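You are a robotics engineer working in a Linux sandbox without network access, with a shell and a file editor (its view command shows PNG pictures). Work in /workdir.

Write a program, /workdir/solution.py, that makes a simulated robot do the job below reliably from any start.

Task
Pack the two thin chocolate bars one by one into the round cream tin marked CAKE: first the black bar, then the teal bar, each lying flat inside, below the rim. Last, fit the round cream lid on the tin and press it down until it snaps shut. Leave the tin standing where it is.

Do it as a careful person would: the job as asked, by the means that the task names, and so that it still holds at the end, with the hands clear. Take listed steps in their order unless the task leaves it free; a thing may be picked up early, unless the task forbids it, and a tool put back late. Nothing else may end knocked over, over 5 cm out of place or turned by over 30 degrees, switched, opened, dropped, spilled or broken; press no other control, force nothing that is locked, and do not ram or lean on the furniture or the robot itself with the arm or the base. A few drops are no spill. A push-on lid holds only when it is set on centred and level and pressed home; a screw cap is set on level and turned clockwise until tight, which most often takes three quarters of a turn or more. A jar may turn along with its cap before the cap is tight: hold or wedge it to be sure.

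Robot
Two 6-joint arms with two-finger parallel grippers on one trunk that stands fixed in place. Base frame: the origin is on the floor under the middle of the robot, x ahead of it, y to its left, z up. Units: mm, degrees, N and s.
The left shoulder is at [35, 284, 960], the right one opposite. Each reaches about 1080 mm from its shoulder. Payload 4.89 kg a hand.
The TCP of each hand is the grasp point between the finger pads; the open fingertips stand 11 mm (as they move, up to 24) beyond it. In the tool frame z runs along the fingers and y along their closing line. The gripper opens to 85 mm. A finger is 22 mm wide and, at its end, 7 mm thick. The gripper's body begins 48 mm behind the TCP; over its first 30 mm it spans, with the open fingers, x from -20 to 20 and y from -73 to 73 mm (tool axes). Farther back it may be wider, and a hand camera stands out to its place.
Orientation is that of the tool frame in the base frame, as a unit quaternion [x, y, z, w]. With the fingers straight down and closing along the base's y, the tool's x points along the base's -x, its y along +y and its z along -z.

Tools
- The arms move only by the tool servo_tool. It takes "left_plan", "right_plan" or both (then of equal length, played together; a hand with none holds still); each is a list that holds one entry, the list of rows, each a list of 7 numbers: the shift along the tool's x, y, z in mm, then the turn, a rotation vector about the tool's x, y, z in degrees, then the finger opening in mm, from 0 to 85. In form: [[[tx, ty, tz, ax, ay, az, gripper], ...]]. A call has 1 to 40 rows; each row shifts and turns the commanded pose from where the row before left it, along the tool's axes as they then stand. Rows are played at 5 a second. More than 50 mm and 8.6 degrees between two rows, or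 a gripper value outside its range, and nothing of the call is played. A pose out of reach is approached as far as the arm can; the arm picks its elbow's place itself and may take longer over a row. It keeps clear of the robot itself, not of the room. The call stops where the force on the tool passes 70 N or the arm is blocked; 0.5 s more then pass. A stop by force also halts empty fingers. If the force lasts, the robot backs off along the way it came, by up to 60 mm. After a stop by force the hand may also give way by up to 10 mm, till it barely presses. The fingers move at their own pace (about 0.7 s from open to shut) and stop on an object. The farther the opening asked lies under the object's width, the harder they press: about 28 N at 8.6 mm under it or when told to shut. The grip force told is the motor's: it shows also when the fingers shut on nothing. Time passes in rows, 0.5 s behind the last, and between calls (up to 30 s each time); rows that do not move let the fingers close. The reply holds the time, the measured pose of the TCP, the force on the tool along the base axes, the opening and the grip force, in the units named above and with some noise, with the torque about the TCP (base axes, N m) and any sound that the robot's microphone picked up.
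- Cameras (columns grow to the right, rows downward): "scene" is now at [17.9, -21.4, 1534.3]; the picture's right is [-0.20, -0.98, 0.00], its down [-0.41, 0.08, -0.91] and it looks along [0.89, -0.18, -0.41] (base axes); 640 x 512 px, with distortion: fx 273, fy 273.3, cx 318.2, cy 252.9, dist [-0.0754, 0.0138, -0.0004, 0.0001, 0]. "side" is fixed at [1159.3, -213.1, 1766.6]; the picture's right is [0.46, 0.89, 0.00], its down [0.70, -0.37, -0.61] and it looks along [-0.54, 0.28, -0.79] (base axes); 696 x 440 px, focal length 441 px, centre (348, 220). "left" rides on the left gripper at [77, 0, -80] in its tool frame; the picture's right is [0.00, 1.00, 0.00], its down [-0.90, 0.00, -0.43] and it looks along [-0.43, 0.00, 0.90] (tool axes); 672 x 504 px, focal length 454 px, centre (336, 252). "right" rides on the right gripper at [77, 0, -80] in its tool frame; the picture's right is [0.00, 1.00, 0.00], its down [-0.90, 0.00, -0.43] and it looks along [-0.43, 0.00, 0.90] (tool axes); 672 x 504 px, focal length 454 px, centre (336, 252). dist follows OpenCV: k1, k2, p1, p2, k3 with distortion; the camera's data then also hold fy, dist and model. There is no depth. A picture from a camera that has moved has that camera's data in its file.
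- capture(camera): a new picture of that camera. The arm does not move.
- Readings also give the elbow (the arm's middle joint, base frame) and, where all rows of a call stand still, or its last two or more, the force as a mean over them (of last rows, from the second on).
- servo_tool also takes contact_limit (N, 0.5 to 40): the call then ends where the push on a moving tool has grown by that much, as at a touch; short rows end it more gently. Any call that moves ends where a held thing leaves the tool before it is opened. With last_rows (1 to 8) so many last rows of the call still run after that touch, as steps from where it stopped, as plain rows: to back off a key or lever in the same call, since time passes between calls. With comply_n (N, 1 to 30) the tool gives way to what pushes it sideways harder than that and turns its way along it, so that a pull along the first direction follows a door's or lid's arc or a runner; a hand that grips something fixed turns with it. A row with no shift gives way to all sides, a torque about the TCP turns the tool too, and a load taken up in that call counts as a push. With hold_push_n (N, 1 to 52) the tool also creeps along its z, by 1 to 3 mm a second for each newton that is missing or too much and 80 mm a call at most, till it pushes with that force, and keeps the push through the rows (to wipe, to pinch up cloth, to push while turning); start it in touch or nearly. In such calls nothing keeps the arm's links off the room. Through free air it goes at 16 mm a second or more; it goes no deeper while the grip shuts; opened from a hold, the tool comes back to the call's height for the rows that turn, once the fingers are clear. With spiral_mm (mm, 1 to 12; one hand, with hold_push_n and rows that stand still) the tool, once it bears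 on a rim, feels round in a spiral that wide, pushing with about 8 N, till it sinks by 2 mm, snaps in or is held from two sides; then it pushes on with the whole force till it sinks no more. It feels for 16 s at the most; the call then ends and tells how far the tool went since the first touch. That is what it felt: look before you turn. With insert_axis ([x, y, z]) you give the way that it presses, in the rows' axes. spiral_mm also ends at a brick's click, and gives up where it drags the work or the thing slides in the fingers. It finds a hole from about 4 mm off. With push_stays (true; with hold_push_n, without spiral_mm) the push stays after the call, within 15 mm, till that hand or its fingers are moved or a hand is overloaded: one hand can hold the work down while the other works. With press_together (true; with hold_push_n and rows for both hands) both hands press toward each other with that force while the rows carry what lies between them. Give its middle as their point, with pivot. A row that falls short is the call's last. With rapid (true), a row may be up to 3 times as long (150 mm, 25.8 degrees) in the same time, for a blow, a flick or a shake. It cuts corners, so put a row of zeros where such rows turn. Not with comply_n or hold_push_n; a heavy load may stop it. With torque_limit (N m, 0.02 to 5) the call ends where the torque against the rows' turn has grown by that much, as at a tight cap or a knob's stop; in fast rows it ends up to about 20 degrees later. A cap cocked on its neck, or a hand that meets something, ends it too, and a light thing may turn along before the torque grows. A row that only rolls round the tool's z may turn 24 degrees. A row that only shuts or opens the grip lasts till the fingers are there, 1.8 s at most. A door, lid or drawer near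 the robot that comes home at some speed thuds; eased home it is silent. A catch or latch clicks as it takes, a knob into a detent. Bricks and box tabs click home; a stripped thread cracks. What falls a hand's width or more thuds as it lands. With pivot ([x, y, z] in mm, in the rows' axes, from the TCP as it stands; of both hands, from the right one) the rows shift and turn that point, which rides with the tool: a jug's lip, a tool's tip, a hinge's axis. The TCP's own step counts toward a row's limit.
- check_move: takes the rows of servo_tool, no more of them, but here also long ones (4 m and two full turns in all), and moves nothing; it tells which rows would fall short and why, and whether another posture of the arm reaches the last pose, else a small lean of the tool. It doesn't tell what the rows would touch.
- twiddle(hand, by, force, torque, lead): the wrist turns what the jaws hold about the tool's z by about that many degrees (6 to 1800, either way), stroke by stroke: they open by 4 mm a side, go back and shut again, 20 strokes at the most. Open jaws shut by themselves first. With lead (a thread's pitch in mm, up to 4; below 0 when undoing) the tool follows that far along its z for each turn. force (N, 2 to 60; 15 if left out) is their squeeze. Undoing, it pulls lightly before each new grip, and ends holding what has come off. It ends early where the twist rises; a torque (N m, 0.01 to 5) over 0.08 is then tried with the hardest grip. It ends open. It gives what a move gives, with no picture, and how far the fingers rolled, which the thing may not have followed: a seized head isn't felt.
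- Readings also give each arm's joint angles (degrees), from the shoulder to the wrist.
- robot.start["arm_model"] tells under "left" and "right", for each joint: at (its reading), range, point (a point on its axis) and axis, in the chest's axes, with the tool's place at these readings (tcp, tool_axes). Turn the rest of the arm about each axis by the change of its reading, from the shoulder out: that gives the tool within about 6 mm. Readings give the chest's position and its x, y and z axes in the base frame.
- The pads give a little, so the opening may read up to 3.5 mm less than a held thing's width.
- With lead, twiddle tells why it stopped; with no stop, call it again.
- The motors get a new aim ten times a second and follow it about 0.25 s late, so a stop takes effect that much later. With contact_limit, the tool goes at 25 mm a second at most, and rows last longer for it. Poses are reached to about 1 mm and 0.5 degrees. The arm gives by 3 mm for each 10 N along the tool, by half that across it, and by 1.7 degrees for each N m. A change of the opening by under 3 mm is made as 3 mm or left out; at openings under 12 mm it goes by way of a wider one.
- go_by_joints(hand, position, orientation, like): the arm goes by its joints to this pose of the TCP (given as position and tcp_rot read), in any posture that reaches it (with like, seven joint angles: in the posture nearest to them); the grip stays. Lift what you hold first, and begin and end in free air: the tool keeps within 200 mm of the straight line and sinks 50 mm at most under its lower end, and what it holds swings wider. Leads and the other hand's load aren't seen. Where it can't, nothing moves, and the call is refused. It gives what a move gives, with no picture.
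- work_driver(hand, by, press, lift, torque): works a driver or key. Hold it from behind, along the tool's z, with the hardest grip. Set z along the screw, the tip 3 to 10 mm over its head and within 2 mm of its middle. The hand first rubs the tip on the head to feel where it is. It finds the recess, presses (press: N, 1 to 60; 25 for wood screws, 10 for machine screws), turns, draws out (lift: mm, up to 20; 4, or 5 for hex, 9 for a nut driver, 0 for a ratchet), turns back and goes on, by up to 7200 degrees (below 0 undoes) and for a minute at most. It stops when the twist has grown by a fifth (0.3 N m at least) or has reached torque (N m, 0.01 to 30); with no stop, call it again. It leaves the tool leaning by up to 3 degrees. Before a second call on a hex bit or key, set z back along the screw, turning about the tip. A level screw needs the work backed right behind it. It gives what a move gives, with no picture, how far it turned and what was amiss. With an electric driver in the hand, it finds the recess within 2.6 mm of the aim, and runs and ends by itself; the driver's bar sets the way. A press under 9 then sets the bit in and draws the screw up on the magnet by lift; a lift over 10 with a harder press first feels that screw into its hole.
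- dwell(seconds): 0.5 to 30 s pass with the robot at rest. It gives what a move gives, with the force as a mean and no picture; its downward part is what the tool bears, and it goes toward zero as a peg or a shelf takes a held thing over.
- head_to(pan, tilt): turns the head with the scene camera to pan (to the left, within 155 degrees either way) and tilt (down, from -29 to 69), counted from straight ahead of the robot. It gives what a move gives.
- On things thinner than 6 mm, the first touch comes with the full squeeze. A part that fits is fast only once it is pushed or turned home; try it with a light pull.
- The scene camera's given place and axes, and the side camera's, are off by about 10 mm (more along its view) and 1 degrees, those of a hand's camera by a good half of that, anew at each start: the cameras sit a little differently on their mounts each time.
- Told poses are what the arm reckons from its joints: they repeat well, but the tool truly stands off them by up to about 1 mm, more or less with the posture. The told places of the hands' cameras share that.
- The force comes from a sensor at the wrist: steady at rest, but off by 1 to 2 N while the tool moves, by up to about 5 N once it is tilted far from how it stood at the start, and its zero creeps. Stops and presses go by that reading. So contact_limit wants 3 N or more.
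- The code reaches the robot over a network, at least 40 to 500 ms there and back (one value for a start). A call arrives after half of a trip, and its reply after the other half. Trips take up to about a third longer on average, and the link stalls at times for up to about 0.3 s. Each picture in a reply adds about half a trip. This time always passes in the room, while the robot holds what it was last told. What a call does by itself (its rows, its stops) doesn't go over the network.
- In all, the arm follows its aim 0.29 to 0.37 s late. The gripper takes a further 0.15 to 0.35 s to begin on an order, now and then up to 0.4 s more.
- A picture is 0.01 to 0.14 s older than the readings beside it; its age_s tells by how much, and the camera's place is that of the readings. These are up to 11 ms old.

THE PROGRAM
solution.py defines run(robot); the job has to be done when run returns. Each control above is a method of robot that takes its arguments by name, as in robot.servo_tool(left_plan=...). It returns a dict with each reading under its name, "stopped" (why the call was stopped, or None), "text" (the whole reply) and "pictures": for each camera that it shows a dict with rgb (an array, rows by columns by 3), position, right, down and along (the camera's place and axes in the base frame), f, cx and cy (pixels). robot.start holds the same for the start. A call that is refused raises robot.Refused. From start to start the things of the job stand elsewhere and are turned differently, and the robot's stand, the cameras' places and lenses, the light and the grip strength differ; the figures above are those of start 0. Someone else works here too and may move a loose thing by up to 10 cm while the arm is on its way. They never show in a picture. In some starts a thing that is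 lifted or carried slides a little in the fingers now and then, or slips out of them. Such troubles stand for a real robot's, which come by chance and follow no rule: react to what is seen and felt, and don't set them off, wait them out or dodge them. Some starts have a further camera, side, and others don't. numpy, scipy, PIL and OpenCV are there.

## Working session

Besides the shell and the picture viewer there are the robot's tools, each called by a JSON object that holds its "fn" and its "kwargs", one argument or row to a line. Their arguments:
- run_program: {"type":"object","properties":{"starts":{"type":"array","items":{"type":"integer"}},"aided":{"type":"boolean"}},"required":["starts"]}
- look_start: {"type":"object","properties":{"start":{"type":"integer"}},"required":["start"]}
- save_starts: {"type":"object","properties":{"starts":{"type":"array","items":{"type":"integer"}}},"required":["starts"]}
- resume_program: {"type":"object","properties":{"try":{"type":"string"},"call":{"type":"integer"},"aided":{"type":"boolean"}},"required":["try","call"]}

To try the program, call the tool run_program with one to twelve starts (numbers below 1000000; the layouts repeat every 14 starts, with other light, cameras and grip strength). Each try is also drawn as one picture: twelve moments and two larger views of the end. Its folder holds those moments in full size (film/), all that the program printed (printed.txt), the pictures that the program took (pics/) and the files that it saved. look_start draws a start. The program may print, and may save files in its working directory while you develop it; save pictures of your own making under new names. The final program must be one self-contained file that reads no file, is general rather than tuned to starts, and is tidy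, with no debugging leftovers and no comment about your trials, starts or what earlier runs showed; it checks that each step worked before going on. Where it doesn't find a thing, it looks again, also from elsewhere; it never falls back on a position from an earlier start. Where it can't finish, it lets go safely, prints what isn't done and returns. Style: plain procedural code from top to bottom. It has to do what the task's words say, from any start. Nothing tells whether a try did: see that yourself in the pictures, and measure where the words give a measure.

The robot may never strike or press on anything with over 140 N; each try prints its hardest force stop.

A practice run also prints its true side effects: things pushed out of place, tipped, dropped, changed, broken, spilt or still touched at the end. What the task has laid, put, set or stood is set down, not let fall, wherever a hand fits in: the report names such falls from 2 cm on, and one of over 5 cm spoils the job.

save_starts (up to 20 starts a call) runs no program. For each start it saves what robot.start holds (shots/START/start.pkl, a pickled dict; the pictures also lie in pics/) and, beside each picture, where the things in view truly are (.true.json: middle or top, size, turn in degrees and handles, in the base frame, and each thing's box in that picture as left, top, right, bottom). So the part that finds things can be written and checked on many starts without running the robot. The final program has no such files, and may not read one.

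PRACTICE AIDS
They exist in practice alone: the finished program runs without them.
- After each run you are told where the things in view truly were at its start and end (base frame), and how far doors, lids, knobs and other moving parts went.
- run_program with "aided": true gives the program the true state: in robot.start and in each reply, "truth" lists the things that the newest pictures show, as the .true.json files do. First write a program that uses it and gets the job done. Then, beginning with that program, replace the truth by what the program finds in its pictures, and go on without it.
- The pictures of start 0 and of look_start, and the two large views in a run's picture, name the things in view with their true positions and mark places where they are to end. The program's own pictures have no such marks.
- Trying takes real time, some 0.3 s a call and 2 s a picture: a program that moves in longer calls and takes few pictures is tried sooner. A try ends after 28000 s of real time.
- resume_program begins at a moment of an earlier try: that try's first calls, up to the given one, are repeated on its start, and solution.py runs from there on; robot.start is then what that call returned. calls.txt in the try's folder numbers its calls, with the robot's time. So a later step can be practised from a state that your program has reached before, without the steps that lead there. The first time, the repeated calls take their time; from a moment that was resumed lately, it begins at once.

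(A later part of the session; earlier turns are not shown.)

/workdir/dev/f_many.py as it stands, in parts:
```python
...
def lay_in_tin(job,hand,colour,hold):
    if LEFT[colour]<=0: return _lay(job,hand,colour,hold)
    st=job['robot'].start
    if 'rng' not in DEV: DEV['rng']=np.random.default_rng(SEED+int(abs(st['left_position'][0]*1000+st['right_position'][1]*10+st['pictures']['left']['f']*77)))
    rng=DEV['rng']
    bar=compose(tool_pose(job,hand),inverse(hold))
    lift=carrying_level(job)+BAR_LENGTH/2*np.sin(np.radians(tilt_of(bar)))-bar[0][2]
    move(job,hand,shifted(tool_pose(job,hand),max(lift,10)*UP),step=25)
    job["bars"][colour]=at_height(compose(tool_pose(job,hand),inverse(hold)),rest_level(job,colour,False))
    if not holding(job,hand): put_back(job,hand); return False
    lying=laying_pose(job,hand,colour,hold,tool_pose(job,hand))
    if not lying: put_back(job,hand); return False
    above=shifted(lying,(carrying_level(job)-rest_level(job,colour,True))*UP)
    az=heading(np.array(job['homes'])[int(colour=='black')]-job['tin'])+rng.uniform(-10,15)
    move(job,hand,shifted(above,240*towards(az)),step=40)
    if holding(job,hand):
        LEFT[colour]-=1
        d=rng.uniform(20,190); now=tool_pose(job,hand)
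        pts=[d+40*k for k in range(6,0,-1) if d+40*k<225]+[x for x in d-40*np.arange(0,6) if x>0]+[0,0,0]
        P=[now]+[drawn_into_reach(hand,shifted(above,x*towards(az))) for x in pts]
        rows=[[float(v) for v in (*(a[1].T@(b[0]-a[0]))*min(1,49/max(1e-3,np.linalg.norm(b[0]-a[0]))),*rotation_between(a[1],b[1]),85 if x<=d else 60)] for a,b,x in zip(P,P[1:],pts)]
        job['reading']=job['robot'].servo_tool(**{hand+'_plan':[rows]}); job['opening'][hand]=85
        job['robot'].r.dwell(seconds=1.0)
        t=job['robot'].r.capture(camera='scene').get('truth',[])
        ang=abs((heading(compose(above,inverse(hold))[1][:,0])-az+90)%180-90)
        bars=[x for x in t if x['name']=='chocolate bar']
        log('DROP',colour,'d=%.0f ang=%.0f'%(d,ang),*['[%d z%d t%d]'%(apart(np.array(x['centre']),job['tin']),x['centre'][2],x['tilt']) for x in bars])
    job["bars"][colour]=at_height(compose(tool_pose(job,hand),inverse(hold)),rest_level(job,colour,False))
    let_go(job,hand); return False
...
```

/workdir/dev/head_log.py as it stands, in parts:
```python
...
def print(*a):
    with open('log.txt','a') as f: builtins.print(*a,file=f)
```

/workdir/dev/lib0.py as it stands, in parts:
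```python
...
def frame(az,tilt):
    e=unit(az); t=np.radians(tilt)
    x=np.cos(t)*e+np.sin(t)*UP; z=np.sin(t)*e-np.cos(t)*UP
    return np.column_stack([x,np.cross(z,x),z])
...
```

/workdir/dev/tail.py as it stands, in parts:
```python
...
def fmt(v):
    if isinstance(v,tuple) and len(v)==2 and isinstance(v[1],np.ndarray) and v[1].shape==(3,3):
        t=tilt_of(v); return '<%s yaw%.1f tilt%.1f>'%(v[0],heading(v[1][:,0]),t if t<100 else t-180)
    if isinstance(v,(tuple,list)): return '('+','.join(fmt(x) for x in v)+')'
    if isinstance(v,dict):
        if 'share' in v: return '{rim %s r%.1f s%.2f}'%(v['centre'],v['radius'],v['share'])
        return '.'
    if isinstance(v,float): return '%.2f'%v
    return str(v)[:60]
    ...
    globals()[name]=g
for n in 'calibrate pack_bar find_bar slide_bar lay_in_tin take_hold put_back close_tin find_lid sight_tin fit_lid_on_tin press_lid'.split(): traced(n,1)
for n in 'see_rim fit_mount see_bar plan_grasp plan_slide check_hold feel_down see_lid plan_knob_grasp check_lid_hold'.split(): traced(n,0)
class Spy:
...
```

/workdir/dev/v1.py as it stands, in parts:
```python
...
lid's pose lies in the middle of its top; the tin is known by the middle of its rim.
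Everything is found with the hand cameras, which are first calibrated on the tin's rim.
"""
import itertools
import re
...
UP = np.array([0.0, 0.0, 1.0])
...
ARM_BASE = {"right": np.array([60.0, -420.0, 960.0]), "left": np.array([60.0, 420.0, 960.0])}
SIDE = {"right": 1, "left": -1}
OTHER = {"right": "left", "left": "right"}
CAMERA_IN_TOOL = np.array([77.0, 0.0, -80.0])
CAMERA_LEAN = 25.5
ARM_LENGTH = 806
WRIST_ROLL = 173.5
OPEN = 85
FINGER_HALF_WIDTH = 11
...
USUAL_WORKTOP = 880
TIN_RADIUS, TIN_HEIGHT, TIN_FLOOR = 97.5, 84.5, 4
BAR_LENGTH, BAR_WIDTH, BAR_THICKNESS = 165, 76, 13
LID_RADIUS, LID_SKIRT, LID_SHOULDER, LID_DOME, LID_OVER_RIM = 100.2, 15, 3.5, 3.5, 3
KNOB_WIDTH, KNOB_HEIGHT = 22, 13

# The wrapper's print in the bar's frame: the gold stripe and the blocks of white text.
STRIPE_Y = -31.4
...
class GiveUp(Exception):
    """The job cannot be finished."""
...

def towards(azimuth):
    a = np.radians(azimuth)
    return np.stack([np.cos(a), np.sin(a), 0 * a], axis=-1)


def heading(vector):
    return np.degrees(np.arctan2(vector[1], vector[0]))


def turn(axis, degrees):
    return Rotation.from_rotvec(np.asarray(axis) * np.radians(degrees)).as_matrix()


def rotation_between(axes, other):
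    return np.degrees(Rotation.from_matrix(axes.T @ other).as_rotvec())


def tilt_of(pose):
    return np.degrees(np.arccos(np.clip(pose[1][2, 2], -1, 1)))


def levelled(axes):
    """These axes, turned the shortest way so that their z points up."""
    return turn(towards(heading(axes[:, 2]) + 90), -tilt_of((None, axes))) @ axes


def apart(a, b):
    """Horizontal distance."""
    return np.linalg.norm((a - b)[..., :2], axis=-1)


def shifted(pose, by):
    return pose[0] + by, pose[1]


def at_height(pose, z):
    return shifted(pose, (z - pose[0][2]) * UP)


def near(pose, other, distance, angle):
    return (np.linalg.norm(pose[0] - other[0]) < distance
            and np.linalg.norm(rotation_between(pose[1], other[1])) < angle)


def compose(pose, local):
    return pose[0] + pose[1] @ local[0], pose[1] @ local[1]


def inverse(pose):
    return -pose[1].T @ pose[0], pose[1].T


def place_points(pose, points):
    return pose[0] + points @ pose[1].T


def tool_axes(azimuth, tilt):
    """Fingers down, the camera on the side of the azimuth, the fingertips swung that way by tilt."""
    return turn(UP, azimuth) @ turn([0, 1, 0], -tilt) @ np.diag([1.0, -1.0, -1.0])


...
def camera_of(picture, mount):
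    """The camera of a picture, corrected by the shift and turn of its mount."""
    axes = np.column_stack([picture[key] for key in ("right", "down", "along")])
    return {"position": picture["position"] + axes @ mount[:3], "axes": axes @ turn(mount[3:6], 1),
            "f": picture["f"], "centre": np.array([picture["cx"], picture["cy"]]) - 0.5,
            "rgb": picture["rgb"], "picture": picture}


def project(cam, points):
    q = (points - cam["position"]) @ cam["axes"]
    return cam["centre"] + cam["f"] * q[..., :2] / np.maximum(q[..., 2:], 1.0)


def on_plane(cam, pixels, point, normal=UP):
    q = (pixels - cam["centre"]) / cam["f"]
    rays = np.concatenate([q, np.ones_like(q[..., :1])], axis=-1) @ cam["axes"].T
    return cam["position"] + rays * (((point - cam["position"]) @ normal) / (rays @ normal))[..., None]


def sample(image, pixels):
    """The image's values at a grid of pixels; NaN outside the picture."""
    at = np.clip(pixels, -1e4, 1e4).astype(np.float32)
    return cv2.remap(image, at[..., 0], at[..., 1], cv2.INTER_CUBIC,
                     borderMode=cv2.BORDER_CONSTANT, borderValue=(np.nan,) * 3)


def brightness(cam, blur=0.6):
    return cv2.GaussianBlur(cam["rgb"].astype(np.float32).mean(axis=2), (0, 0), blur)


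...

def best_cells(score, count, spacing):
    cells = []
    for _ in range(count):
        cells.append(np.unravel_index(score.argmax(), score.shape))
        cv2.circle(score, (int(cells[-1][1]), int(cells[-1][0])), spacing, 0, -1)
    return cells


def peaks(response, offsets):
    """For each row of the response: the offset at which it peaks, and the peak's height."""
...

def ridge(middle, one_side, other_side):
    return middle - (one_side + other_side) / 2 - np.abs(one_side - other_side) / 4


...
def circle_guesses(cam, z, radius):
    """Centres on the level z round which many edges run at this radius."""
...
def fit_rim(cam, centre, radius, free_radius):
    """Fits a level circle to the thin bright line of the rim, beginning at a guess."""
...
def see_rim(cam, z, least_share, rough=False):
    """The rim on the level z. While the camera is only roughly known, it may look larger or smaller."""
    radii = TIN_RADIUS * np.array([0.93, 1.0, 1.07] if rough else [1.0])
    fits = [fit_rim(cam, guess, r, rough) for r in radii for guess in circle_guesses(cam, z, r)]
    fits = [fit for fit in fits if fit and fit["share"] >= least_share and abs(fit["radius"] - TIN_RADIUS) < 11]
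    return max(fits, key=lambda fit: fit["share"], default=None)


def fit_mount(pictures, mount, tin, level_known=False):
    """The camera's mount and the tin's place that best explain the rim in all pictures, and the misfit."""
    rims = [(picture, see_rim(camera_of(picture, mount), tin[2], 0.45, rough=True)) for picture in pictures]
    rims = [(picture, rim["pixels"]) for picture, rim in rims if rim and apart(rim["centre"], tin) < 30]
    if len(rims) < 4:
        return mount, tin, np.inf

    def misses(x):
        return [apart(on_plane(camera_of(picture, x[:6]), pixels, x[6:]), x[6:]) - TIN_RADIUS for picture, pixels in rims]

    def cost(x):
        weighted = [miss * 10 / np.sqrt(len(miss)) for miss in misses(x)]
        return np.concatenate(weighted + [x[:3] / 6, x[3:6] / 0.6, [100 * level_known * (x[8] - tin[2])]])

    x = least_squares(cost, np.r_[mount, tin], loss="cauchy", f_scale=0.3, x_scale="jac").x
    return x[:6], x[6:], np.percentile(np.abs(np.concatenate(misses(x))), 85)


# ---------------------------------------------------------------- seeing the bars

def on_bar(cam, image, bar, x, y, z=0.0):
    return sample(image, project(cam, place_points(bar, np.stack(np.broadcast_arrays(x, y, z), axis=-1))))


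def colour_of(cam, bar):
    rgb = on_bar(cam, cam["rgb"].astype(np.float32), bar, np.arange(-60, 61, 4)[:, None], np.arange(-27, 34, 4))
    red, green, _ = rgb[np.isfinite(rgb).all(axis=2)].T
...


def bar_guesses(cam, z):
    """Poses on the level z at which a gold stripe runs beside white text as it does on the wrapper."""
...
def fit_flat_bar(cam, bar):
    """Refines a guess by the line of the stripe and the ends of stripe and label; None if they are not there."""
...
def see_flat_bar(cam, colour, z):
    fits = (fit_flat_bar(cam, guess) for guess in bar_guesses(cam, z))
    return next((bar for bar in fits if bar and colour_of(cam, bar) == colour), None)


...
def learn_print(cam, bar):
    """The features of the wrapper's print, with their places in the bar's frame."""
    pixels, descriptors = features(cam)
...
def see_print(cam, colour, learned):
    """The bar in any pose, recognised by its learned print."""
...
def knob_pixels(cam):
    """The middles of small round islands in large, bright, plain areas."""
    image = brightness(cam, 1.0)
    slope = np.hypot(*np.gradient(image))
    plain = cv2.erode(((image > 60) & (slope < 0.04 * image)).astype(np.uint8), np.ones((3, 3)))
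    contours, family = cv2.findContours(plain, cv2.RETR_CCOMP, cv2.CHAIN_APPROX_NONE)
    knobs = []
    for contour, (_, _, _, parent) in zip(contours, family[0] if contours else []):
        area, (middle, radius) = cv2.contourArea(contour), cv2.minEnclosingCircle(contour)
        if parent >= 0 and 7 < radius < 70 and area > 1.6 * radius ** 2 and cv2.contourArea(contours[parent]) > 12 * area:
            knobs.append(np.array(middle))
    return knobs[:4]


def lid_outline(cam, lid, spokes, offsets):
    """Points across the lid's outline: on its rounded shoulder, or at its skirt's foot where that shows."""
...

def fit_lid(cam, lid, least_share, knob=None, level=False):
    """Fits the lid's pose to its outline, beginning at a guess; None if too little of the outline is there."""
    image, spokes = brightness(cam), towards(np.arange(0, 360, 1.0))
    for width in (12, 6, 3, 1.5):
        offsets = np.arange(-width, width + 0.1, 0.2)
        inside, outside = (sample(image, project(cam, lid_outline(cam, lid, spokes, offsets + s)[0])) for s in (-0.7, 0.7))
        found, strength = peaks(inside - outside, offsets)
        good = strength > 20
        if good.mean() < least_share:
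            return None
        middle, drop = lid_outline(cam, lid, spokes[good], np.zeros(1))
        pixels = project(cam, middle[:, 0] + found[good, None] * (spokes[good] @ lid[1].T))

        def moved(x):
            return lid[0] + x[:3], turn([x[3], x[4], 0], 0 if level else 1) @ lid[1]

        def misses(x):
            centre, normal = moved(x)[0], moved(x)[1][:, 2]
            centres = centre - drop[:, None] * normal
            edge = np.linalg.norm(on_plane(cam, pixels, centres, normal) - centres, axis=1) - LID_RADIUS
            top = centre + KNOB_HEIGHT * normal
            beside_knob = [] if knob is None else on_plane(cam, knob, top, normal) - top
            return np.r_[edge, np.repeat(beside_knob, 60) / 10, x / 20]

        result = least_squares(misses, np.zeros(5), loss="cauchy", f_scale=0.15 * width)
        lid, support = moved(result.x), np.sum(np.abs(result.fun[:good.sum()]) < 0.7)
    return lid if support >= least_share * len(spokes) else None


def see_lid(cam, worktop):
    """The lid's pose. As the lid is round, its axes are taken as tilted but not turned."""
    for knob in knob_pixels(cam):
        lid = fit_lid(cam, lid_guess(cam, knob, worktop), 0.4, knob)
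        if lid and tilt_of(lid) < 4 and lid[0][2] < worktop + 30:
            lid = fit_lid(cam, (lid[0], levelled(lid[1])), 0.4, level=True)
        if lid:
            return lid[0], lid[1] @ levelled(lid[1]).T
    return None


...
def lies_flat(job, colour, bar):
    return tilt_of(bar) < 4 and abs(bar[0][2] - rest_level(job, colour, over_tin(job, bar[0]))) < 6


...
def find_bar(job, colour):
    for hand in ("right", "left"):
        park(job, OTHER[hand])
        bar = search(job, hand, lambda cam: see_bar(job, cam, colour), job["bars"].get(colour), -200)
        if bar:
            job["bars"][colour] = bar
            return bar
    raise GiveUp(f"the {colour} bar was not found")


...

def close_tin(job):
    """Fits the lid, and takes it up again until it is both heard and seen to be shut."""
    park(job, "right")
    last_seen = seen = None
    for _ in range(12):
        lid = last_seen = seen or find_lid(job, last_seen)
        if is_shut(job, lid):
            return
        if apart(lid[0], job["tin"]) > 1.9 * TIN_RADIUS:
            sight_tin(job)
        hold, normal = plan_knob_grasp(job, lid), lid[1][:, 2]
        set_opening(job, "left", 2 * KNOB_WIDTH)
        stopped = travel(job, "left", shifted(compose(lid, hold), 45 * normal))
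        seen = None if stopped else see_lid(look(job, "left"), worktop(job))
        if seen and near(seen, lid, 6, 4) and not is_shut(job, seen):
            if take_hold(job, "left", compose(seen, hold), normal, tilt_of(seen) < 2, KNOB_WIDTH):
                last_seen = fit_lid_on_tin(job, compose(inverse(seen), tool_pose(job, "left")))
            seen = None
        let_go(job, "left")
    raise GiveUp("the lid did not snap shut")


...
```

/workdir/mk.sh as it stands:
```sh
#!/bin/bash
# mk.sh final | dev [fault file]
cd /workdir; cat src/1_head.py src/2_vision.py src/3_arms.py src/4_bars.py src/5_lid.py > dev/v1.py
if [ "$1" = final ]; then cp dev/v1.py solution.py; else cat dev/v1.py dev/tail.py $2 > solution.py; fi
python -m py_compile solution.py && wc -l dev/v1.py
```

```bash
cd /workdir; cp -r src dev/src_before_tidy; python - <<'E'
def sub(f,a,b):
    s=open(f).read(); assert s.count(a)==1,(f,a,s.count(a)); open(f,'w').write(s.replace(a,b))
H='src/1_head.py'
sub(H,'''Everything is found with the hand cameras, which are first calibrated on the tin's rim.
''','''Everything is found with the hand cameras, which are first calibrated on the tin's rim.
The dict `job`, made in run(), holds the robot, its latest reading and all that has been seen.
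''')
sub(H,'''ARM_LENGTH = 806
WRIST_ROLL = 173.5
''','''ARM_LENGTH, WRIST_ASIDE, WRIST_LINK, WRIST_TO_TCP = 806, 134, 100, 242
WRIST_ROLL = 173.5
''')
sub(H,'''KNOB_WIDTH, KNOB_HEIGHT = 22, 13
''','''KNOB_WIDTH, KNOB_HEIGHT = 22, 13
OTHER_BAR = {"black": "teal", "teal": "black"}
''')
sub(H,'''def tilt_of(pose):
    return np.degrees(np.arccos(np.clip(pose[1][2, 2], -1, 1)))
''','''def tilt_of(axes):
    return np.degrees(np.arccos(np.clip(axes[2, 2], -1, 1)))


def sine(degrees):
    return np.sin(np.radians(degrees))


def cosine(degrees):
    return np.cos(np.radians(degrees))
''')
sub(H,'-tilt_of((None, axes))','-tilt_of(axes)')
sub(H,'''def towards(azimuth):
    a = np.radians(azimuth)
    return np.stack([np.cos(a), np.sin(a), 0 * a], axis=-1)
''','''def sine(degrees):
    return np.sin(np.radians(degrees))


def cosine(degrees):
    return np.cos(np.radians(degrees))


def towards(azimuth):
    return np.stack([cosine(azimuth), sine(azimuth), 0 * azimuth], axis=-1)
''')
s=open(H).read(); i=s.rindex('def sine('); j=s.index('def levelled'); open(H,'w').write(s[:i]+s[j:])

V='src/2_vision.py'
sub(V,'''    radii = TIN_RADIUS * np.array([0.93, 1.0, 1.07] if rough else [1.0])
    fits = [fit_rim(cam, guess, r, rough) for r in radii for guess in circle_guesses(cam, z, r)]
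    fits = [fit for fit in fits if fit and fit["share"] >= least_share and abs(fit["radius"] - TIN_RADIUS) < 11]
    return max(fits, key=lambda fit: fit["share"], default=None)
''','''    best = None
    for radius in TIN_RADIUS * np.array([0.93, 1.0, 1.07] if rough else [1.0]):
        for guess in circle_guesses(cam, z, radius):
            rim = fit_rim(cam, guess, radius, rough)
            if rim and rim["share"] > least_share and abs(rim["radius"] - TIN_RADIUS) < 11:
                best, least_share = rim, rim["share"]
    return best
''')
s=open(V).read(); i=s.index('def fit_mount('); j=s.index('# ---------------------------------------------------------------- seeing the bars')
s=s[:i]+'''def rim_misses(rims, mount, tin):
    """For each picture: how far the seen points of the rim lie off the rim of a tin at this place."""
    return [apart(on_plane(camera_of(picture, mount), pixels, tin), tin) - TIN_RADIUS for picture, pixels in rims]


def mount_errors(x, rims, level):
    mount, tin = x[:6], x[6:]
    weighted = [miss * 10 / np.sqrt(len(miss)) for miss in rim_misses(rims, mount, tin)]
    off_level = [] if level is None else [100 * (tin[2] - level)]
    return np.concatenate(weighted + [mount[:3] / 6, mount[3:] / 0.6, off_level])


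def fit_mount(pictures, mount, tin, level=None):
    """The camera's mount and the tin's place that best explain the rim in all pictures, and the misfit."""
    rims = []
    for picture in pictures:
        rim = see_rim(camera_of(picture, mount), tin[2], 0.45, rough=True)
        if rim and apart(rim["centre"], tin) < 30:
            rims.append((picture, rim["pixels"]))
    if len(rims) < 4:
        return mount, tin, np.inf
    x = least_squares(mount_errors, np.r_[mount, tin], args=(rims, level), loss="cauchy", f_scale=0.3, x_scale="jac").x
    return x[:6], x[6:], np.percentile(np.abs(np.concatenate(rim_misses(rims, x[:6], x[6:]))), 85)


'''+s[j:]
i=s.index('def fit_lid(cam'); j=s.index('def see_lid(')
s=s[:i]+'''def nudged(lid, x, level):
    return lid[0] + x[:3], turn([x[3], x[4], 0], 0 if level else 1) @ lid[1]


def lid_errors(x, lid, level, cam, pixels, drop, knob):
    """How far the seen points of the outline, and the knob, lie off a lid that is nudged by x."""
    centre, axes = nudged(lid, x, level)
    normal = axes[:, 2]
    centres, top = centre - drop[:, None] * normal, centre + KNOB_HEIGHT * normal
    off_edge = np.linalg.norm(on_plane(cam, pixels, centres, normal) - centres, axis=1) - LID_RADIUS
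    off_knob = [] if knob is None else on_plane(cam, knob, top, normal) - top
    return np.r_[off_edge, np.repeat(off_knob, 60) / 10, x / 20]


def fit_lid(cam, lid, least_share, knob=None, level=False):
    """Fits the lid's pose to its outline, beginning at a guess; None if too little of the outline is there."""
    image, spokes = brightness(cam), towards(np.arange(0, 360, 1.0))
    for width in (12, 6, 3, 1.5):
        offsets = np.arange(-width, width + 0.1, 0.2)
        inside = sample(image, project(cam, lid_outline(cam, lid, spokes, offsets - 0.7)[0]))
        outside = sample(image, project(cam, lid_outline(cam, lid, spokes, offsets + 0.7)[0]))
        found, strength = peaks(inside - outside, offsets)
        good = strength > 20
        if good.mean() < least_share:
            return None
        middle, drop = lid_outline(cam, lid, spokes[good], np.zeros(1))
        pixels = project(cam, middle[:, 0] + found[good, None] * (spokes[good] @ lid[1].T))
        result = least_squares(lid_errors, np.zeros(5), args=(lid, level, cam, pixels, drop, knob),
                               loss="cauchy", f_scale=0.15 * width)
        lid, support = nudged(lid, result.x, level), np.sum(np.abs(result.fun[:good.sum()]) < 0.7)
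    return lid if support >= least_share * len(spokes) else None


'''+s[j:]
open(V,'w').write(s)
sub(V,'tilt_of(lid) < 4','tilt_of(lid[1]) < 4')
sub(V,'''    fits = (fit_flat_bar(cam, guess) for guess in bar_guesses(cam, z))
    return next((bar for bar in fits if bar and colour_of(cam, bar) == colour), None)
''','''    for guess in bar_guesses(cam, z):
        bar = fit_flat_bar(cam, guess)
        if bar and colour_of(cam, bar) == colour:
            return bar
    return None
''')
sub(V,'''        if parent >= 0 and 7 < radius < 70 and area > 1.6 * radius ** 2 and cv2.contourArea(contours[parent]) > 12 * area:
''','''        small_and_round = 7 < radius < 70 and area > 1.6 * radius ** 2
        if small_and_round and parent >= 0 and cv2.contourArea(contours[parent]) > 12 * area:
''')
sub(V,'''def best_cells(score, count, spacing):
''','''def best_cells(score, count, spacing):
    """The highest cells of a score map that keep this far apart. Wipes them from the map."""
''')
sub(V,'''def ridge(middle, one_side, other_side):
''','''def ridge(middle, one_side, other_side):
    """How much a thin line stands out from both its sides."""
''')
sub(V,'''def on_bar(cam, image, bar, x, y, z=0.0):
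''','''def on_bar(cam, image, bar, x, y, z=0.0):
    """The image's values at a grid of points given in the bar's frame."""
''')
sub(V,'''def on_plane(cam, pixels, point, normal=UP):
''','''def on_plane(cam, pixels, point, normal=UP):
    """Where the rays through these pixels meet a plane."""
''')
E
cat > src/3_arms.py <<'E'
# ---------------------------------------------------------------- moving the arms

def posture(hand, pose):
    """The shoulder's swing, the stretch from shoulder to wrist and the wrist's roll at a tool pose."""
    mirror = np.array([1, SIDE[hand], 1])
    x, z = pose[1][:, 0] * mirror, pose[1][:, 2] * mirror
    wrist = (pose[0] - ARM_BASE[hand]) * mirror - WRIST_TO_TCP * z
    swing = heading(wrist) - np.degrees(np.arcsin(min(1, WRIST_ASIDE / np.hypot(*wrist[:2]))))
    across = towards(swing + 90)
    link = np.cross(z, across)
    link /= np.linalg.norm(link)
    roll = np.degrees(np.arctan2(np.cross(x, link) @ z, -link @ x))
    return swing, np.linalg.norm(wrist - WRIST_LINK * link - WRIST_ASIDE * across), roll


def reachable(hand, *poses):
    postures = [posture(hand, pose) for pose in poses]
    return all(stretch <= ARM_LENGTH and abs(roll) <= WRIST_ROLL for _, stretch, roll in postures)


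def outward(hand, position):
    """The azimuth from the arm's base to a position."""
    return heading(position - ARM_BASE[hand])


def drawn_into_reach(hand, pose):
    while posture(hand, pose)[1] > ARM_LENGTH + 3 and apart(pose[0], ARM_BASE[hand]) > 300:
        pose = shifted(pose, -2 * towards(outward(hand, pose[0])))
    return pose


def path(hand, start, goal, step):
    """Poses from start to goal, within reach and turning the way round that the wrist allows."""
    (swing0, _, roll0), (swing1, _, roll1) = posture(hand, start), posture(hand, goal)
    yaw = heading(goal[1][:, 1]) - heading(start[1][:, 1])
    yaw += 360 * round((SIDE[hand] * (swing1 - swing0 - roll1 + roll0) - yaw) / 360)
    way, rest = goal[0] - start[0], rotation_between(start[1], turn(UP, -yaw) @ goal[1])
    count = int(max(np.linalg.norm(way) / step, (abs(yaw) + np.linalg.norm(rest)) / 8)) + 1
    while True:
        poses = [start]
        for k in np.arange(1, count + 1) / count:
            poses.append(drawn_into_reach(hand, (start[0] + way * k, turn(UP, yaw * k) @ start[1] @ turn(rest, k))))
        if np.linalg.norm(np.diff([pose[0] for pose in poses], axis=0), axis=1).max() < 49:
            return poses
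        count += 1


def listen(job, reply):
    """Keeps track of the lid's sounds: it snaps as it shuts and pops as it comes off."""
    sounds = re.findall("snap|pop", " ".join(re.findall("heard:.*", reply["text"])))
    if sounds:
        job["snapped"] = sounds[-1] == "snap"


def tool_pose(job, hand):
    reading = job["reading"]
    return np.array(reading[hand + "_position"], float), Rotation.from_quat(reading[hand + "_tcp_rot"]).as_matrix()


def held_pose(job, hand, hold):
    """The pose of a held thing. The hold is the tool's pose in that thing's frame."""
    return compose(tool_pose(job, hand), inverse(hold))


def hold_on(job, hand, thing):
    return compose(inverse(thing), tool_pose(job, hand))


def play(job, hand, steps, **options):
    """Plays steps (shift and turn in the tool's axes); tells whether they were cut short."""
    rows = [[float(value) for value in (*step, job["opening"][hand])] for step in steps]
    job["parked"].discard(hand)
    for first in range(0, len(rows), 40):
        options[hand + "_plan"] = [rows[first:first + 40]]
        job["reading"] = job["robot"].servo_tool(**options)
        listen(job, job["reading"])
        if job["reading"]["stopped"]:
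            return True
    return False


def move(job, hand, goal, step=45, **options):
    """Moves the tool straight to the goal; tells whether it was stopped on the way."""
    poses = path(hand, tool_pose(job, hand), goal, step)
    steps = [np.r_[a[1].T @ (b[0] - a[0]), rotation_between(a[1], b[1])] for a, b in zip(poses, poses[1:])]
    return play(job, hand, steps, **options)


def settle_at(job, hand, goal):
    """Moves to the goal and corrects what is left over."""
    for _ in range(3):
        if move(job, hand, goal) or near(tool_pose(job, hand), goal, 0.9, 0.6):
            return


def set_opening(job, hand, opening):
    job["opening"][hand] = opening
    play(job, hand, np.zeros((3, 6)))


def holding(job, hand):
    return job["reading"][hand + "_finger_gap"] > job["opening"][hand] + 8


def fingertip(opening):
    """How far the fingertips stand beyond the TCP."""
    return 24 - 13 * (opening / OPEN) ** 2.3


def worktop(job):
    return job["tin"][2] - TIN_HEIGHT


def free_height(job):
    """The height from which on the empty hand is clear of the things on the worktop."""
    return job["tin"][2] + 60


def carrying_level(job):
    """The height of a carried thing's upper face, which keeps it clear of the rim."""
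    return job["tin"][2] + 37


def rise(job, hand):
    pose = tool_pose(job, hand)
    if pose[0][2] < free_height(job) - 5:
        move(job, hand, at_height(pose, free_height(job)), step=30)


def travel(job, hand, goal):
    """Goes to the goal over the things on the worktop, and down to it with care; tells whether it was stopped."""
    rise(job, hand)
    stopped = move(job, hand, at_height(goal, max(goal[0][2], free_height(job))))
    if goal[0][2] < free_height(job) and not stopped:
        stopped = move(job, hand, goal, contact_limit=6)
    return stopped


def park(job, hand):
    if hand not in job["parked"]:
        travel(job, hand, (ARM_BASE[hand] + [390, 0, 260], tool_axes(180, 0)))
        job["parked"].add(hand)


def feel_down(job, hand, goal, normal, beyond):
    """Eases along -normal to the goal and up to `beyond` past it. Gives the height of the touch, or None."""
    touched = (move(job, hand, shifted(goal, 12 * normal), contact_limit=6)
               or move(job, hand, shifted(goal, -beyond * normal), step=2, contact_limit=4))
    return (tool_pose(job, hand)[0] - goal[0]) @ normal if touched else None


def take_hold(job, hand, grasp, normal, firm_ground, width):
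    """Goes down to the grasp and grips; tells whether the fingers have closed on a thing of this width.

    On firm ground, a light touch of the fingertips gives the exact height.
    """
    settle_at(job, hand, shifted(grasp, 35 * normal))
    touch = feel_down(job, hand, grasp, normal, 8 if firm_ground else 0)
    if touch is None or touch < 2:
        settle_at(job, hand, grasp if touch is None else shifted(grasp, min(touch + 4, 2) * normal))
        opening = job["opening"][hand]
        set_opening(job, hand, width - 16)
        if abs(job["reading"][hand + "_finger_gap"] - width) < 5:
            job["taken_at"][hand] = tool_pose(job, hand)
            return True
        set_opening(job, hand, opening)
    move(job, hand, shifted(grasp, 35 * normal))
    return False


def lift(job, hand, hold, radius):
    """Lifts a held thing of this radius till its lowest end is at the carrying level."""
    position, axes = held_pose(job, hand, hold)
    height = carrying_level(job) + radius * sine(tilt_of(axes)) - position[2]
    move(job, hand, shifted(tool_pose(job, hand), max(height, 10) * UP), step=25)


def let_go(job, hand):
    """Opens the hand and withdraws it."""
    set_opening(job, hand, min(OPEN, job["reading"][hand + "_finger_gap"] + 25))
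    rise(job, hand)
    if job["opening"][hand] < OPEN:
        set_opening(job, hand, OPEN)


def put_back(job, hand):
    """Sets down what the hand still holds where it was taken from, and lets go."""
    if holding(job, hand) and hand in job["taken_at"]:
        travel(job, hand, shifted(job["taken_at"][hand], 25 * UP))
        feel_down(job, hand, job["taken_at"][hand], UP, 8)
    let_go(job, hand)


# ---------------------------------------------------------------- looking for things

def look(job, hand):
    reply = job["robot"].capture(camera=hand)
    listen(job, reply)
    return camera_of(reply["pictures"][hand], job["mount"][hand])


def viewing_pose(target, axes, distance):
    along = axes @ turn([0, 1, 0], -CAMERA_LEAN) @ UP
    return target - distance * along - axes @ CAMERA_IN_TOOL, axes


def look_at(job, hand, target, swing, distance):
    """A picture of the target from above, leaning back as far as the arm's reach asks for."""
    azimuth = outward(hand, target)
    for lean in range(0, 46, 2):
        axes = turn(towards(azimuth - 90), lean) @ tool_axes(azimuth + SIDE[hand] * swing, CAMERA_LEAN)
        too_low = max(0, free_height(job) - viewing_pose(target, axes, distance)[0][2])
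        pose = viewing_pose(target, axes, distance + too_low / cosine(lean))
        if posture(hand, pose)[1] < ARM_LENGTH - 10:
            break
    travel(job, hand, pose)
    return look(job, hand)


def wide_views(job, hand, first_y):
    """Views (target, swing, distance) of the worktop: strip after strip, and then again from the other side."""
    strips = np.array([y for y in range(-450, 451, 150) if SIDE[hand] * y <= 150])
    strips = strips[np.argsort(np.abs(strips - first_y))]
    return [(np.array([x, y, worktop(job)]), swing, 430) for x, swing in ((790, 170), (750, 20)) for y in strips]


def circle_tin(job, hand):
    """Finds the tin and takes pictures of its rim from all round, until they agree with each other."""
    park(job, OTHER[hand])
    round_views = [(325, 230, 0, 0), (250, 340, 40, -50), (170, 210, 0, 0), (90, 340, -40, 60), (20, 230, 0, 0)]
    for view in wide_views(job, hand, 0):
        rim = see_rim(look_at(job, hand, *view), job["tin"][2], 0.5, rough=True)
        if not rim:
            continue
        pictures = []
        for swing, distance, dx, dy in round_views:
            pictures.append(look_at(job, hand, rim["centre"] + [dx, dy, 0], swing, distance)["picture"])
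        mount, tin, _ = fit_mount(pictures, job["mount"][hand], rim["centre"])
        mount, tin, misfit = fit_mount(pictures, mount, tin)
        if misfit < 0.6:
            return pictures, mount, tin
    raise GiveUp("the tin was not found")


def calibrate(job):
    """Works out how both hand cameras really sit, and where the tin stands and how high."""
    rounds = {"left": circle_tin(job, "left"), "right": circle_tin(job, "right")}
    level = np.mean([tin[2] for _, _, tin in rounds.values()])
    for hand, (pictures, mount, tin) in rounds.items():
        job["mount"][hand], job["tin"], _ = fit_mount(pictures, mount, np.r_[tin[:2], level], level)


def see_tin(job, cam, least_share):
    rim = see_rim(cam, job["tin"][2], least_share)
    return rim["centre"] if rim and apart(rim["centre"], job["tin"]) < 130 else None


def note_tin(job, cam, least_share=0.4):
    """Updates the tin's place from a picture; tells whether the rim was seen."""
    tin = see_tin(job, cam, least_share)
    if tin is not None:
        job["tin"] = tin
    return tin is not None


def over_tin(job, position):
    return apart(position, job["tin"]) < TIN_RADIUS


def rest_level(job, colour, in_tin):
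    """The height of a bar's upper face where it lies flat."""
    beneath = TIN_FLOOR + BAR_THICKNESS * (colour == "teal") if in_tin else 0
    return worktop(job) + beneath + BAR_THICKNESS


def lies_flat(job, colour, bar):
    return tilt_of(bar[1]) < 4 and abs(bar[0][2] - rest_level(job, colour, over_tin(job, bar[0]))) < 6


def see_bar(job, cam, colour):
    """The bar's pose. Its print is learned from the first close picture and known from then on."""
    note_tin(job, cam)
    bar = see_print(cam, colour, job["prints"][colour]) if colour in job["prints"] else None
    if bar and lies_flat(job, colour, bar):
        level = rest_level(job, colour, over_tin(job, bar[0]))
        bar = on_plane(cam, project(cam, bar[0]), level * UP), levelled(bar[1])
        return fit_flat_bar(cam, bar) or bar
    if bar:
        return bar
    for in_tin in (False, True):
        bar = see_flat_bar(cam, colour, rest_level(job, colour, in_tin))
        if bar and over_tin(job, bar[0]) == in_tin:
            if colour not in job["prints"] and np.linalg.norm(cam["position"] - bar[0]) < 350:
                job["prints"][colour] = learn_print(cam, bar)
            return bar
    return None


def see(job, cam, name):
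    """The pose of the "black" bar, the "teal" bar or the "lid" in a picture, or None. Remembers it."""
    pose = see_lid(cam, worktop(job)) if name == "lid" else see_bar(job, cam, name)
    if pose:
        job["poses"][name] = pose
    return pose


def look_closely(job, hand, name):
    """Looks for a thing where it was last known to be, from one side after another."""
    place = job["poses"][name][0]
    for swing, distance in ((20, 230), (325, 330), (170, 330)):
        pose = see(job, look_at(job, hand, place, swing, distance), name)
        if pose and apart(pose[0], place) < 30:
            return pose
        if pose:
            return see(job, look_at(job, hand, pose[0], 20, 230), name) or pose
    return None


def find(job, name):
    """Finds a thing where it was last, or else anywhere on the worktop, with one hand's camera or the other's."""
    for hand in ("left", "right") if name == "lid" else ("right", "left"):
        park(job, OTHER[hand])
        pose = name in job["poses"] and look_closely(job, hand, name)
        if pose:
            return pose
        for view in wide_views(job, hand, job["tin"][1] - SIDE[hand] * 270):
            pose = see(job, look_at(job, hand, *view), name) and look_closely(job, hand, name)
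            if pose:
                return pose
    raise GiveUp("the lid was not found" if name == "lid" else f"the {name} bar was not found")


E
cat > src/4_bars.py <<'E'
# ---------------------------------------------------------------- the bars

def gripper_points(opening):
    """Points on the outside of the fingers, the gripper's body and its camera, in the tool's frame."""
    x, y, z = FINGER_HALF_WIDTH, opening / 2, fingertip(opening)
    corners = np.array([(x, y, z), (x, y + 7, z), (x, y + 9, z - 21), (14, y + 24, z - 36), (20, y + 31, z - 48),
                        (20, max(y + 31, 60), -78), (40, 45, -100), (45, 45, -160)])
    edge = np.vstack([np.linspace(a, b, int(np.linalg.norm(b - a) / 4) + 2) for a, b in zip(corners, corners[1:])])
    sides = [edge * [along, side, 1] for along in np.linspace(-1, 1, 7) for side in (-1, 1)]
    camera = CAMERA_IN_TOOL + list(itertools.product(np.linspace(-18, 18, 7), np.linspace(-18, 18, 7), (-30, 0)))
    return np.vstack(sides + [camera])


def clearance(job, colour, points):
    """The least distance of the points from the tin's wall and from the other bar."""
    from_tin = np.hypot(apart(points, job["tin"]) - TIN_RADIUS, (points[:, 2] - job["tin"][2]).clip(0)) - 1.5
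    local = place_points(inverse(job["poses"][OTHER_BAR[colour]]), points) + BAR_THICKNESS / 2 * UP
    beyond_bar = np.abs(local) - np.array([BAR_LENGTH, BAR_WIDTH, BAR_THICKNESS]) / 2
    return min(from_tin.min(), np.linalg.norm(beyond_bar.clip(0), axis=1).min())


def fits_at(job, colour, tool, normal, shape):
    """Whether a gripper of this shape can come down along the normal to the tool pose."""
    points = place_points(tool, shape)
    swept = np.vstack([points + k * normal for k in range(0, 36, 7)])
    ground = worktop(job) + TIN_FLOOR * over_tin(job, points)
    return (points[:, 2] - ground).min() > 2 and clearance(job, colour, swept) > 2


def cheapest_first(options):
    """The options in the order of their cost, which is their first entry."""
    return [options[i] for i in np.argsort([option[0] for option in options], kind="stable")]


def laying_pose(job, hand, colour, hold, now):
    """A tool pose at which a bar held like this lies in the middle of the tin, or None.

    It is best if the wrist turns little, the arm is not fully stretched and the bar comes end first.
    """
    level = rest_level(job, colour, True)
    yaw_now, roll_now = heading(compose(now, inverse(hold))[1][:, 0]), posture(hand, now)[2]
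    options = []
    for yaw in yaw_now + np.arange(0, 360, 8):
        tool = compose(at_height((job["tin"], turn(UP, yaw)), level), hold)
        _, stretch, roll = posture(hand, shifted(tool, (carrying_level(job) - level) * UP))
        if stretch < ARM_LENGTH and abs(roll) < WRIST_ROLL - 3:
            crosswise = abs(towards(yaw + 90) @ (job["tin"] - now[0]))
            options.append((abs(roll - roll_now) + 4 * max(0, stretch - ARM_LENGTH + 25) + crosswise / 2, tool))
    for _, tool in cheapest_first(options)[:3]:
        if fits_at(job, colour, shifted(tool, 3 * UP), UP, gripper_points(OPEN)):
            return tool
    return None


def plan_grasp(job, colour, bar, blocked=()):
    """A hand and a hold across the bar's width with which the bar can go into the tin, or None."""
    shape, normal, options = gripper_points(OPEN), bar[1][:, 2], []
    for hand, end, tilt, skew, along in itertools.product(("right", "left"), (0, 180), (22, 30, 12, 0, -12),
                                                          (0, -6, 6), (0, -15, 15, -30, 30)):
        pointing_out = cosine(end + heading(bar[1][:, 0]) - outward(hand, bar[0]))
        far_side = SIDE[hand] * (bar[0] - job["tin"])[1] > 0
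        cost = 60 * far_side + abs(tilt - 22) + 3 * abs(skew) + abs(along) - 5 * pointing_out
        options.append((cost, hand, end, tilt, skew, along))
    for _, hand, end, tilt, skew, along in cheapest_first(options):
        low_corner = fingertip(OPEN) * cosine(tilt) + FINGER_HALF_WIDTH * sine(abs(tilt))
        hold = np.array([along, 0, low_corner + 4 - BAR_THICKNESS]), tool_axes(end + skew, tilt)
        tool = compose(bar, hold)
        if tilt_of(tool[1]) < 120 or any(near(tool, other, 12, 15) for other in blocked):
            continue
        if (reachable(hand, tool, shifted(tool, 35 * normal), at_height(tool, job["tin"][2] + 25))
                and fits_at(job, colour, tool, normal, shape)
                and laying_pose(job, hand, colour, (hold[0], tool_axes(end, tilt)), tool)):
            return hand, hold
    return None


def plan_slide(job, colour, bar):
    """A short way to where the bar can be gripped: clear of the other things and of the worktop's edge."""
    lengthwise = np.linspace(-BAR_LENGTH / 2, BAR_LENGTH / 2, 12)
    outline = place_points(bar, np.array([(x, y * BAR_WIDTH / 2, -BAR_THICKNESS / 2)
                                          for x in lengthwise for y in (-1, 0, 1)]))
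    least_gap = min(clearance(job, colour, outline), 10) - 1
    least_x = min(job["found_at"][:, 0].min(), job["tin"][0], bar[0][0])
    options = []
    for length, azimuth in itertools.product((40, 80, 120), range(0, 360, 30)):
        way = length * towards(azimuth)
        options.append((length + apart(job["found_at"].mean(axis=0), bar[0] + way) / 2, way))
    for _, way in cheapest_first(options):
        flat = at_height((bar[0] + way, levelled(bar[1])), rest_level(job, colour, False))
        if (flat[0][0] >= least_x and apart(flat[0], job["tin"]) > 150
                and all(clearance(job, colour, outline + k * way) >= least_gap for k in (0.1, 0.4, 0.7, 1))
                and plan_grasp(job, colour, shifted(flat, -12 * way / np.linalg.norm(way)))):
            return way
    return None


def slide_bar(job, colour, bar):
    """Slides a bar that cannot be gripped where it lies, with the shut fingertips on its upper face."""
    way, opening = plan_slide(job, colour, bar), 12
    if way is None:
        return
    for hand, tilt, swing in itertools.product(("right", "left"), (0, 15, 30), (20, 330, 60, 290, 110, 250, 180)):
        axes = tool_axes(outward(hand, bar[0]) + SIDE[hand] * swing, tilt)
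        tool = bar[0] - fingertip(opening) * axes[:, 2] + FINGER_HALF_WIDTH * sine(tilt) * UP, axes
        if (reachable(hand, shifted(tool, 60 * UP), shifted(tool, way))
                and fits_at(job, colour, tool, UP, gripper_points(opening))):
            break
    else:
        return
    park(job, OTHER[hand])
    set_opening(job, hand, opening)
    stopped = travel(job, hand, shifted(tool, 40 * UP))
    touch = None if stopped else feel_down(job, hand, tool, UP, 8)
    if touch is not None and touch < 10:
        count = int(np.linalg.norm(way) / 5)
        play(job, hand, [np.zeros(6)] * 3 + [np.r_[axes.T @ way / count, 0, 0, 0]] * count, hold_push_n=4)
        job["poses"][colour] = shifted(bar, way)
    let_go(job, hand)


def check_bar_hold(job, hand, cam, colour, hold):
    """The hold on the bar as the picture shows it now, for the bar may have slid in the fingers."""
    bar = see_print(cam, colour, job["prints"][colour])
    seen = bar and hold_on(job, hand, bar)
    return seen if seen and near(seen, hold, 20, 20) else hold


def lay_in_tin(job, hand, colour, hold):
    """Lifts the held bar, brings it over the tin and sets it down in it; tells whether that came about."""
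    lift(job, hand, hold, BAR_LENGTH / 2)
    for _ in range(7):
        job["poses"][colour] = at_height(held_pose(job, hand, hold), rest_level(job, colour, False))
        if not holding(job, hand):
            break
        now, cam = tool_pose(job, hand), look(job, hand)
        hold = check_bar_hold(job, hand, cam, colour, hold)
        tin_seen = note_tin(job, cam, 0.2)
        if over_tin(job, now[0]) and not tin_seen:
            move(job, hand, shifted(now, 100 * UP))
            tin_seen = note_tin(job, look(job, hand), 0.3)
        lying = laying_pose(job, hand, colour, hold, now)
        if not lying:
            break
        above = shifted(lying, (carrying_level(job) - rest_level(job, colour, True)) * UP)
        if not (tin_seen and near(tool_pose(job, hand), above, 2, 1.5)):
            move(job, hand, above, step=40)
            continue
        touch = feel_down(job, hand, lying, UP, 10)
        if holding(job, hand) and touch is not None and touch < 16:
            let_go(job, hand)
            return True
        move(job, hand, above, step=25)
    put_back(job, hand)
    return False


def is_packed(job, colour, bar):
    return over_tin(job, bar[0]) and lies_flat(job, colour, bar)


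def pack_bar(job, colour):
    """Brings a bar to lie flat in the tin. One that has fallen in is taken up and set down again."""
    set_down, blocked, seen = False, [], None
    for _ in range(16):
        before = job["poses"][colour]
        bar, seen = seen or find(job, colour), None
        if not near(bar, before, 10, 10):
            blocked = []
        on_worktop = lies_flat(job, colour, bar) and not over_tin(job, bar[0])
        plan = None if blocked and on_worktop else plan_grasp(job, colour, bar, blocked)
        if is_packed(job, colour, bar) and (set_down or len(blocked) > 2 or not plan):
            return
        if not plan:
            slide_bar(job, colour, bar)
            blocked = []
            continue
        hand, hold = plan
        park(job, OTHER[hand])
        if travel(job, hand, shifted(compose(bar, hold), 35 * bar[1][:, 2])):
            blocked.append(compose(bar, hold))
            continue
        seen = see(job, look(job, hand), colour)
        if seen and near(seen, bar, 6, 4):
            if take_hold(job, hand, compose(seen, hold), seen[1][:, 2], on_worktop, BAR_WIDTH):
                set_down, blocked = lay_in_tin(job, hand, colour, hold_on(job, hand, seen)), []
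            else:
                blocked.append(compose(seen, hold))
            seen = None
    if not is_packed(job, colour, find(job, colour)):
        raise GiveUp(f"the {colour} bar does not lie flat in the tin")


E
cat > src/5_lid.py <<'E'
# ---------------------------------------------------------------- the lid

def is_shut(job, lid):
    """Whether the lid was heard to snap and is seen to sit level on the rim."""
    height = lid[0][2] - job["tin"][2] - LID_OVER_RIM
    return job["snapped"] and over_tin(job, lid[0]) and tilt_of(lid[1]) < 3 and abs(height) < 4.5


def sight_tin(job, hand):
    """Measures the tin with this hand's camera, and posts the other hand where a held lid won't hide the tin."""
    park(job, OTHER[hand])
    for height in (120, 200, 300):
        travel(job, hand, (job["tin"] + height * UP, tool_axes(outward(hand, job["tin"]) + 180, 0)))
        if note_tin(job, look(job, hand)):
            azimuth = 68 * SIDE[OTHER[hand]]
            travel(job, OTHER[hand], viewing_pose(job["tin"] - 60 * towards(azimuth), tool_axes(azimuth, 70), 330))
            job["watched"] = see_tin(job, look(job, OTHER[hand]), 0.25)
            return


def follow_tin(job, watching_hand):
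    """Updates the tin's place if the posted hand sees that it has shifted."""
    if job["watched"] is not None and watching_hand not in job["parked"]:
        tin = see_tin(job, look(job, watching_hand), 0.25)
        if tin is not None and apart(tin, job["watched"]) > 1.5:
            job["tin"], job["watched"] = job["tin"] + tin - job["watched"], tin


def shutting_pose(job, hold):
    return compose((job["tin"] + LID_OVER_RIM * UP, np.eye(3)), hold)


def plan_knob_grasp(job, lid):
    """A hand and a hold on the knob, as upright as the reach to both lid and tin allows."""
    for tilt, hand, swing in itertools.product((0, 8, 16, 24), ("left", "right"), (0, -30, 30, -60, 60)):
        axes = tool_axes(outward(hand, job["tin"]) + 180 + swing, -tilt)
        above_lid = LID_DOME + 4 + FINGER_HALF_WIDTH * sine(tilt)
        hold = above_lid * UP - fingertip(2 * KNOB_WIDTH) * axes[:, 2], axes
        tool = compose(lid, hold)
        if reachable(hand, tool, shifted(tool, 35 * lid[1][:, 2]), shifted(shutting_pose(job, hold), 36 * UP)):
            return hand, hold
    raise GiveUp("the lid is out of reach")


def check_lid_hold(job, hand, hold):
    """The hold on the lid as a picture shows it now, for the lid may have slid in the fingers."""
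    expected = held_pose(job, hand, hold)
    lid = fit_lid(look(job, hand), expected, 0.1)
    return hold_on(job, hand, lid) if lid and near(lid, expected, 15, 15) else hold


def press_lid(job, hand, shut):
    """Feels the held lid onto the rim; if it goes down, lets go of the knob and presses the lid home."""
    if not job["snapped"]:
        down = [float(value) for value in -tool_pose(job, hand)[1][2]]
        play(job, hand, np.zeros((4, 6)), hold_push_n=25, spiral_mm=7, insert_axis=down)
    if not job["snapped"] and tool_pose(job, hand)[0][2] > shut[0][2] + 3.5:
        return False
    set_opening(job, hand, 2 * KNOB_WIDTH)
    move(job, hand, shifted(tool_pose(job, hand), -30 * UP), step=1.5, contact_limit=30)
    return True


def fit_lid_on_tin(job, hand, hold):
    """Lifts the held lid, brings it over the tin, sets it on and presses it home."""
    job["snapped"] = False
    lift(job, hand, hold, LID_RADIUS)
    for _ in range(8):
        if not holding(job, hand):
            break
        hold = check_lid_hold(job, hand, hold)
        if over_tin(job, tool_pose(job, hand)[0]):
            follow_tin(job, OTHER[hand])
        shut = shutting_pose(job, hold)
        above = shifted(shut, (carrying_level(job) - job["tin"][2] - LID_OVER_RIM) * UP)
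        if near(tool_pose(job, hand), above, 1.5, 1):
            touch = feel_down(job, hand, shut, UP, 8)
            if holding(job, hand) and touch is not None and touch < 18 and press_lid(job, hand, shut):
                break
        if holding(job, hand):
            settle_at(job, hand, above)
    job["poses"]["lid"] = held_pose(job, hand, hold)
    put_back(job, hand)


def close_tin(job):
    """Fits the lid, and takes it up again until it is both heard and seen to be shut."""
    seen = None
    for _ in range(12):
        lid = seen or find(job, "lid")
        if is_shut(job, lid):
            return
        hand, hold = plan_knob_grasp(job, lid)
        if apart(lid[0], job["tin"]) > 1.9 * TIN_RADIUS:
            sight_tin(job, hand)
        else:
            park(job, OTHER[hand])
        set_opening(job, hand, 2 * KNOB_WIDTH)
        stopped = travel(job, hand, shifted(compose(lid, hold), 45 * lid[1][:, 2]))
        seen = None if stopped else see(job, look(job, hand), "lid")
        if seen and near(seen, lid, 6, 4) and not is_shut(job, seen):
            if take_hold(job, hand, compose(seen, hold), seen[1][:, 2], tilt_of(seen[1]) < 2, KNOB_WIDTH):
                fit_lid_on_tin(job, hand, hold_on(job, hand, seen))
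            seen = None
        if job["opening"][hand] < OPEN:
            let_go(job, hand)
    if not is_shut(job, find(job, "lid")):
        raise GiveUp("the lid did not snap shut")


# ---------------------------------------------------------------- the job

def run(robot):
    job = {
        "robot": robot,
        "reading": robot.start,
        "opening": {"left": OPEN, "right": OPEN},              # as last asked for
        "parked": set(),
        "taken_at": {},                                        # where each hand last took hold
        "mount": {"left": np.zeros(6), "right": np.zeros(6)},  # corrections of the hand cameras
        "tin": (USUAL_WORKTOP + TIN_HEIGHT) * UP,
        "watched": None,                                       # the tin as the posted hand saw it
        "poses": {},                                           # the last known poses of bars and lid
        "prints": {},
        "snapped": False,
    }
    to_do = ["pack the black bar", "pack the teal bar", "shut the lid"]
    try:
        calibrate(job)
        job["found_at"] = np.array([find(job, "teal")[0], find(job, "black")[0]])
        for colour in ("black", "teal"):
            pack_bar(job, colour)
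            to_do.pop(0)
        close_tin(job)
        print("Both bars lie in the tin, and the lid has snapped shut.")
    except (GiveUp, robot.Refused) as reason:
        print(f"Stopped, because {reason}. Not done: {', '.join(to_do)}.")
    for hand in ("left", "right"):
        if job["opening"][hand] < OPEN:
            put_back(job, hand)
        park(job, hand)
E
python - <<'E'
s=open('/workdir/dev/tail.py').read()
s=s.replace("t=tilt_of(v);","t=tilt_of(v[1]);").replace("find_bar slide_bar","find slide_bar").replace("close_tin find_lid","close_tin").replace("check_hold feel_down","check_bar_hold feel_down")
open('/workdir/dev/tail.py','w').write(s)
s=open('/workdir/dev/f_many.py').read()
s=s.replace("tilt_of(bar)","tilt_of(bar[1])").replace('job["bars"]','job["poses"]').replace("job['homes']","job['found_at']").replace("    lift=carr","    up=carr").replace("max(lift,10)","max(up,10)")
open('/workdir/dev/f_many.py','w').write(s)
E
./mk.sh dev; awk 'length>120{print FILENAME": "FNR": "length}' dev/v1.py; python -m pyflakes dev/v1.py 2>&1 | head
```

```text
1123 dev/v1.py
python3.13: No module named pyflakes
```

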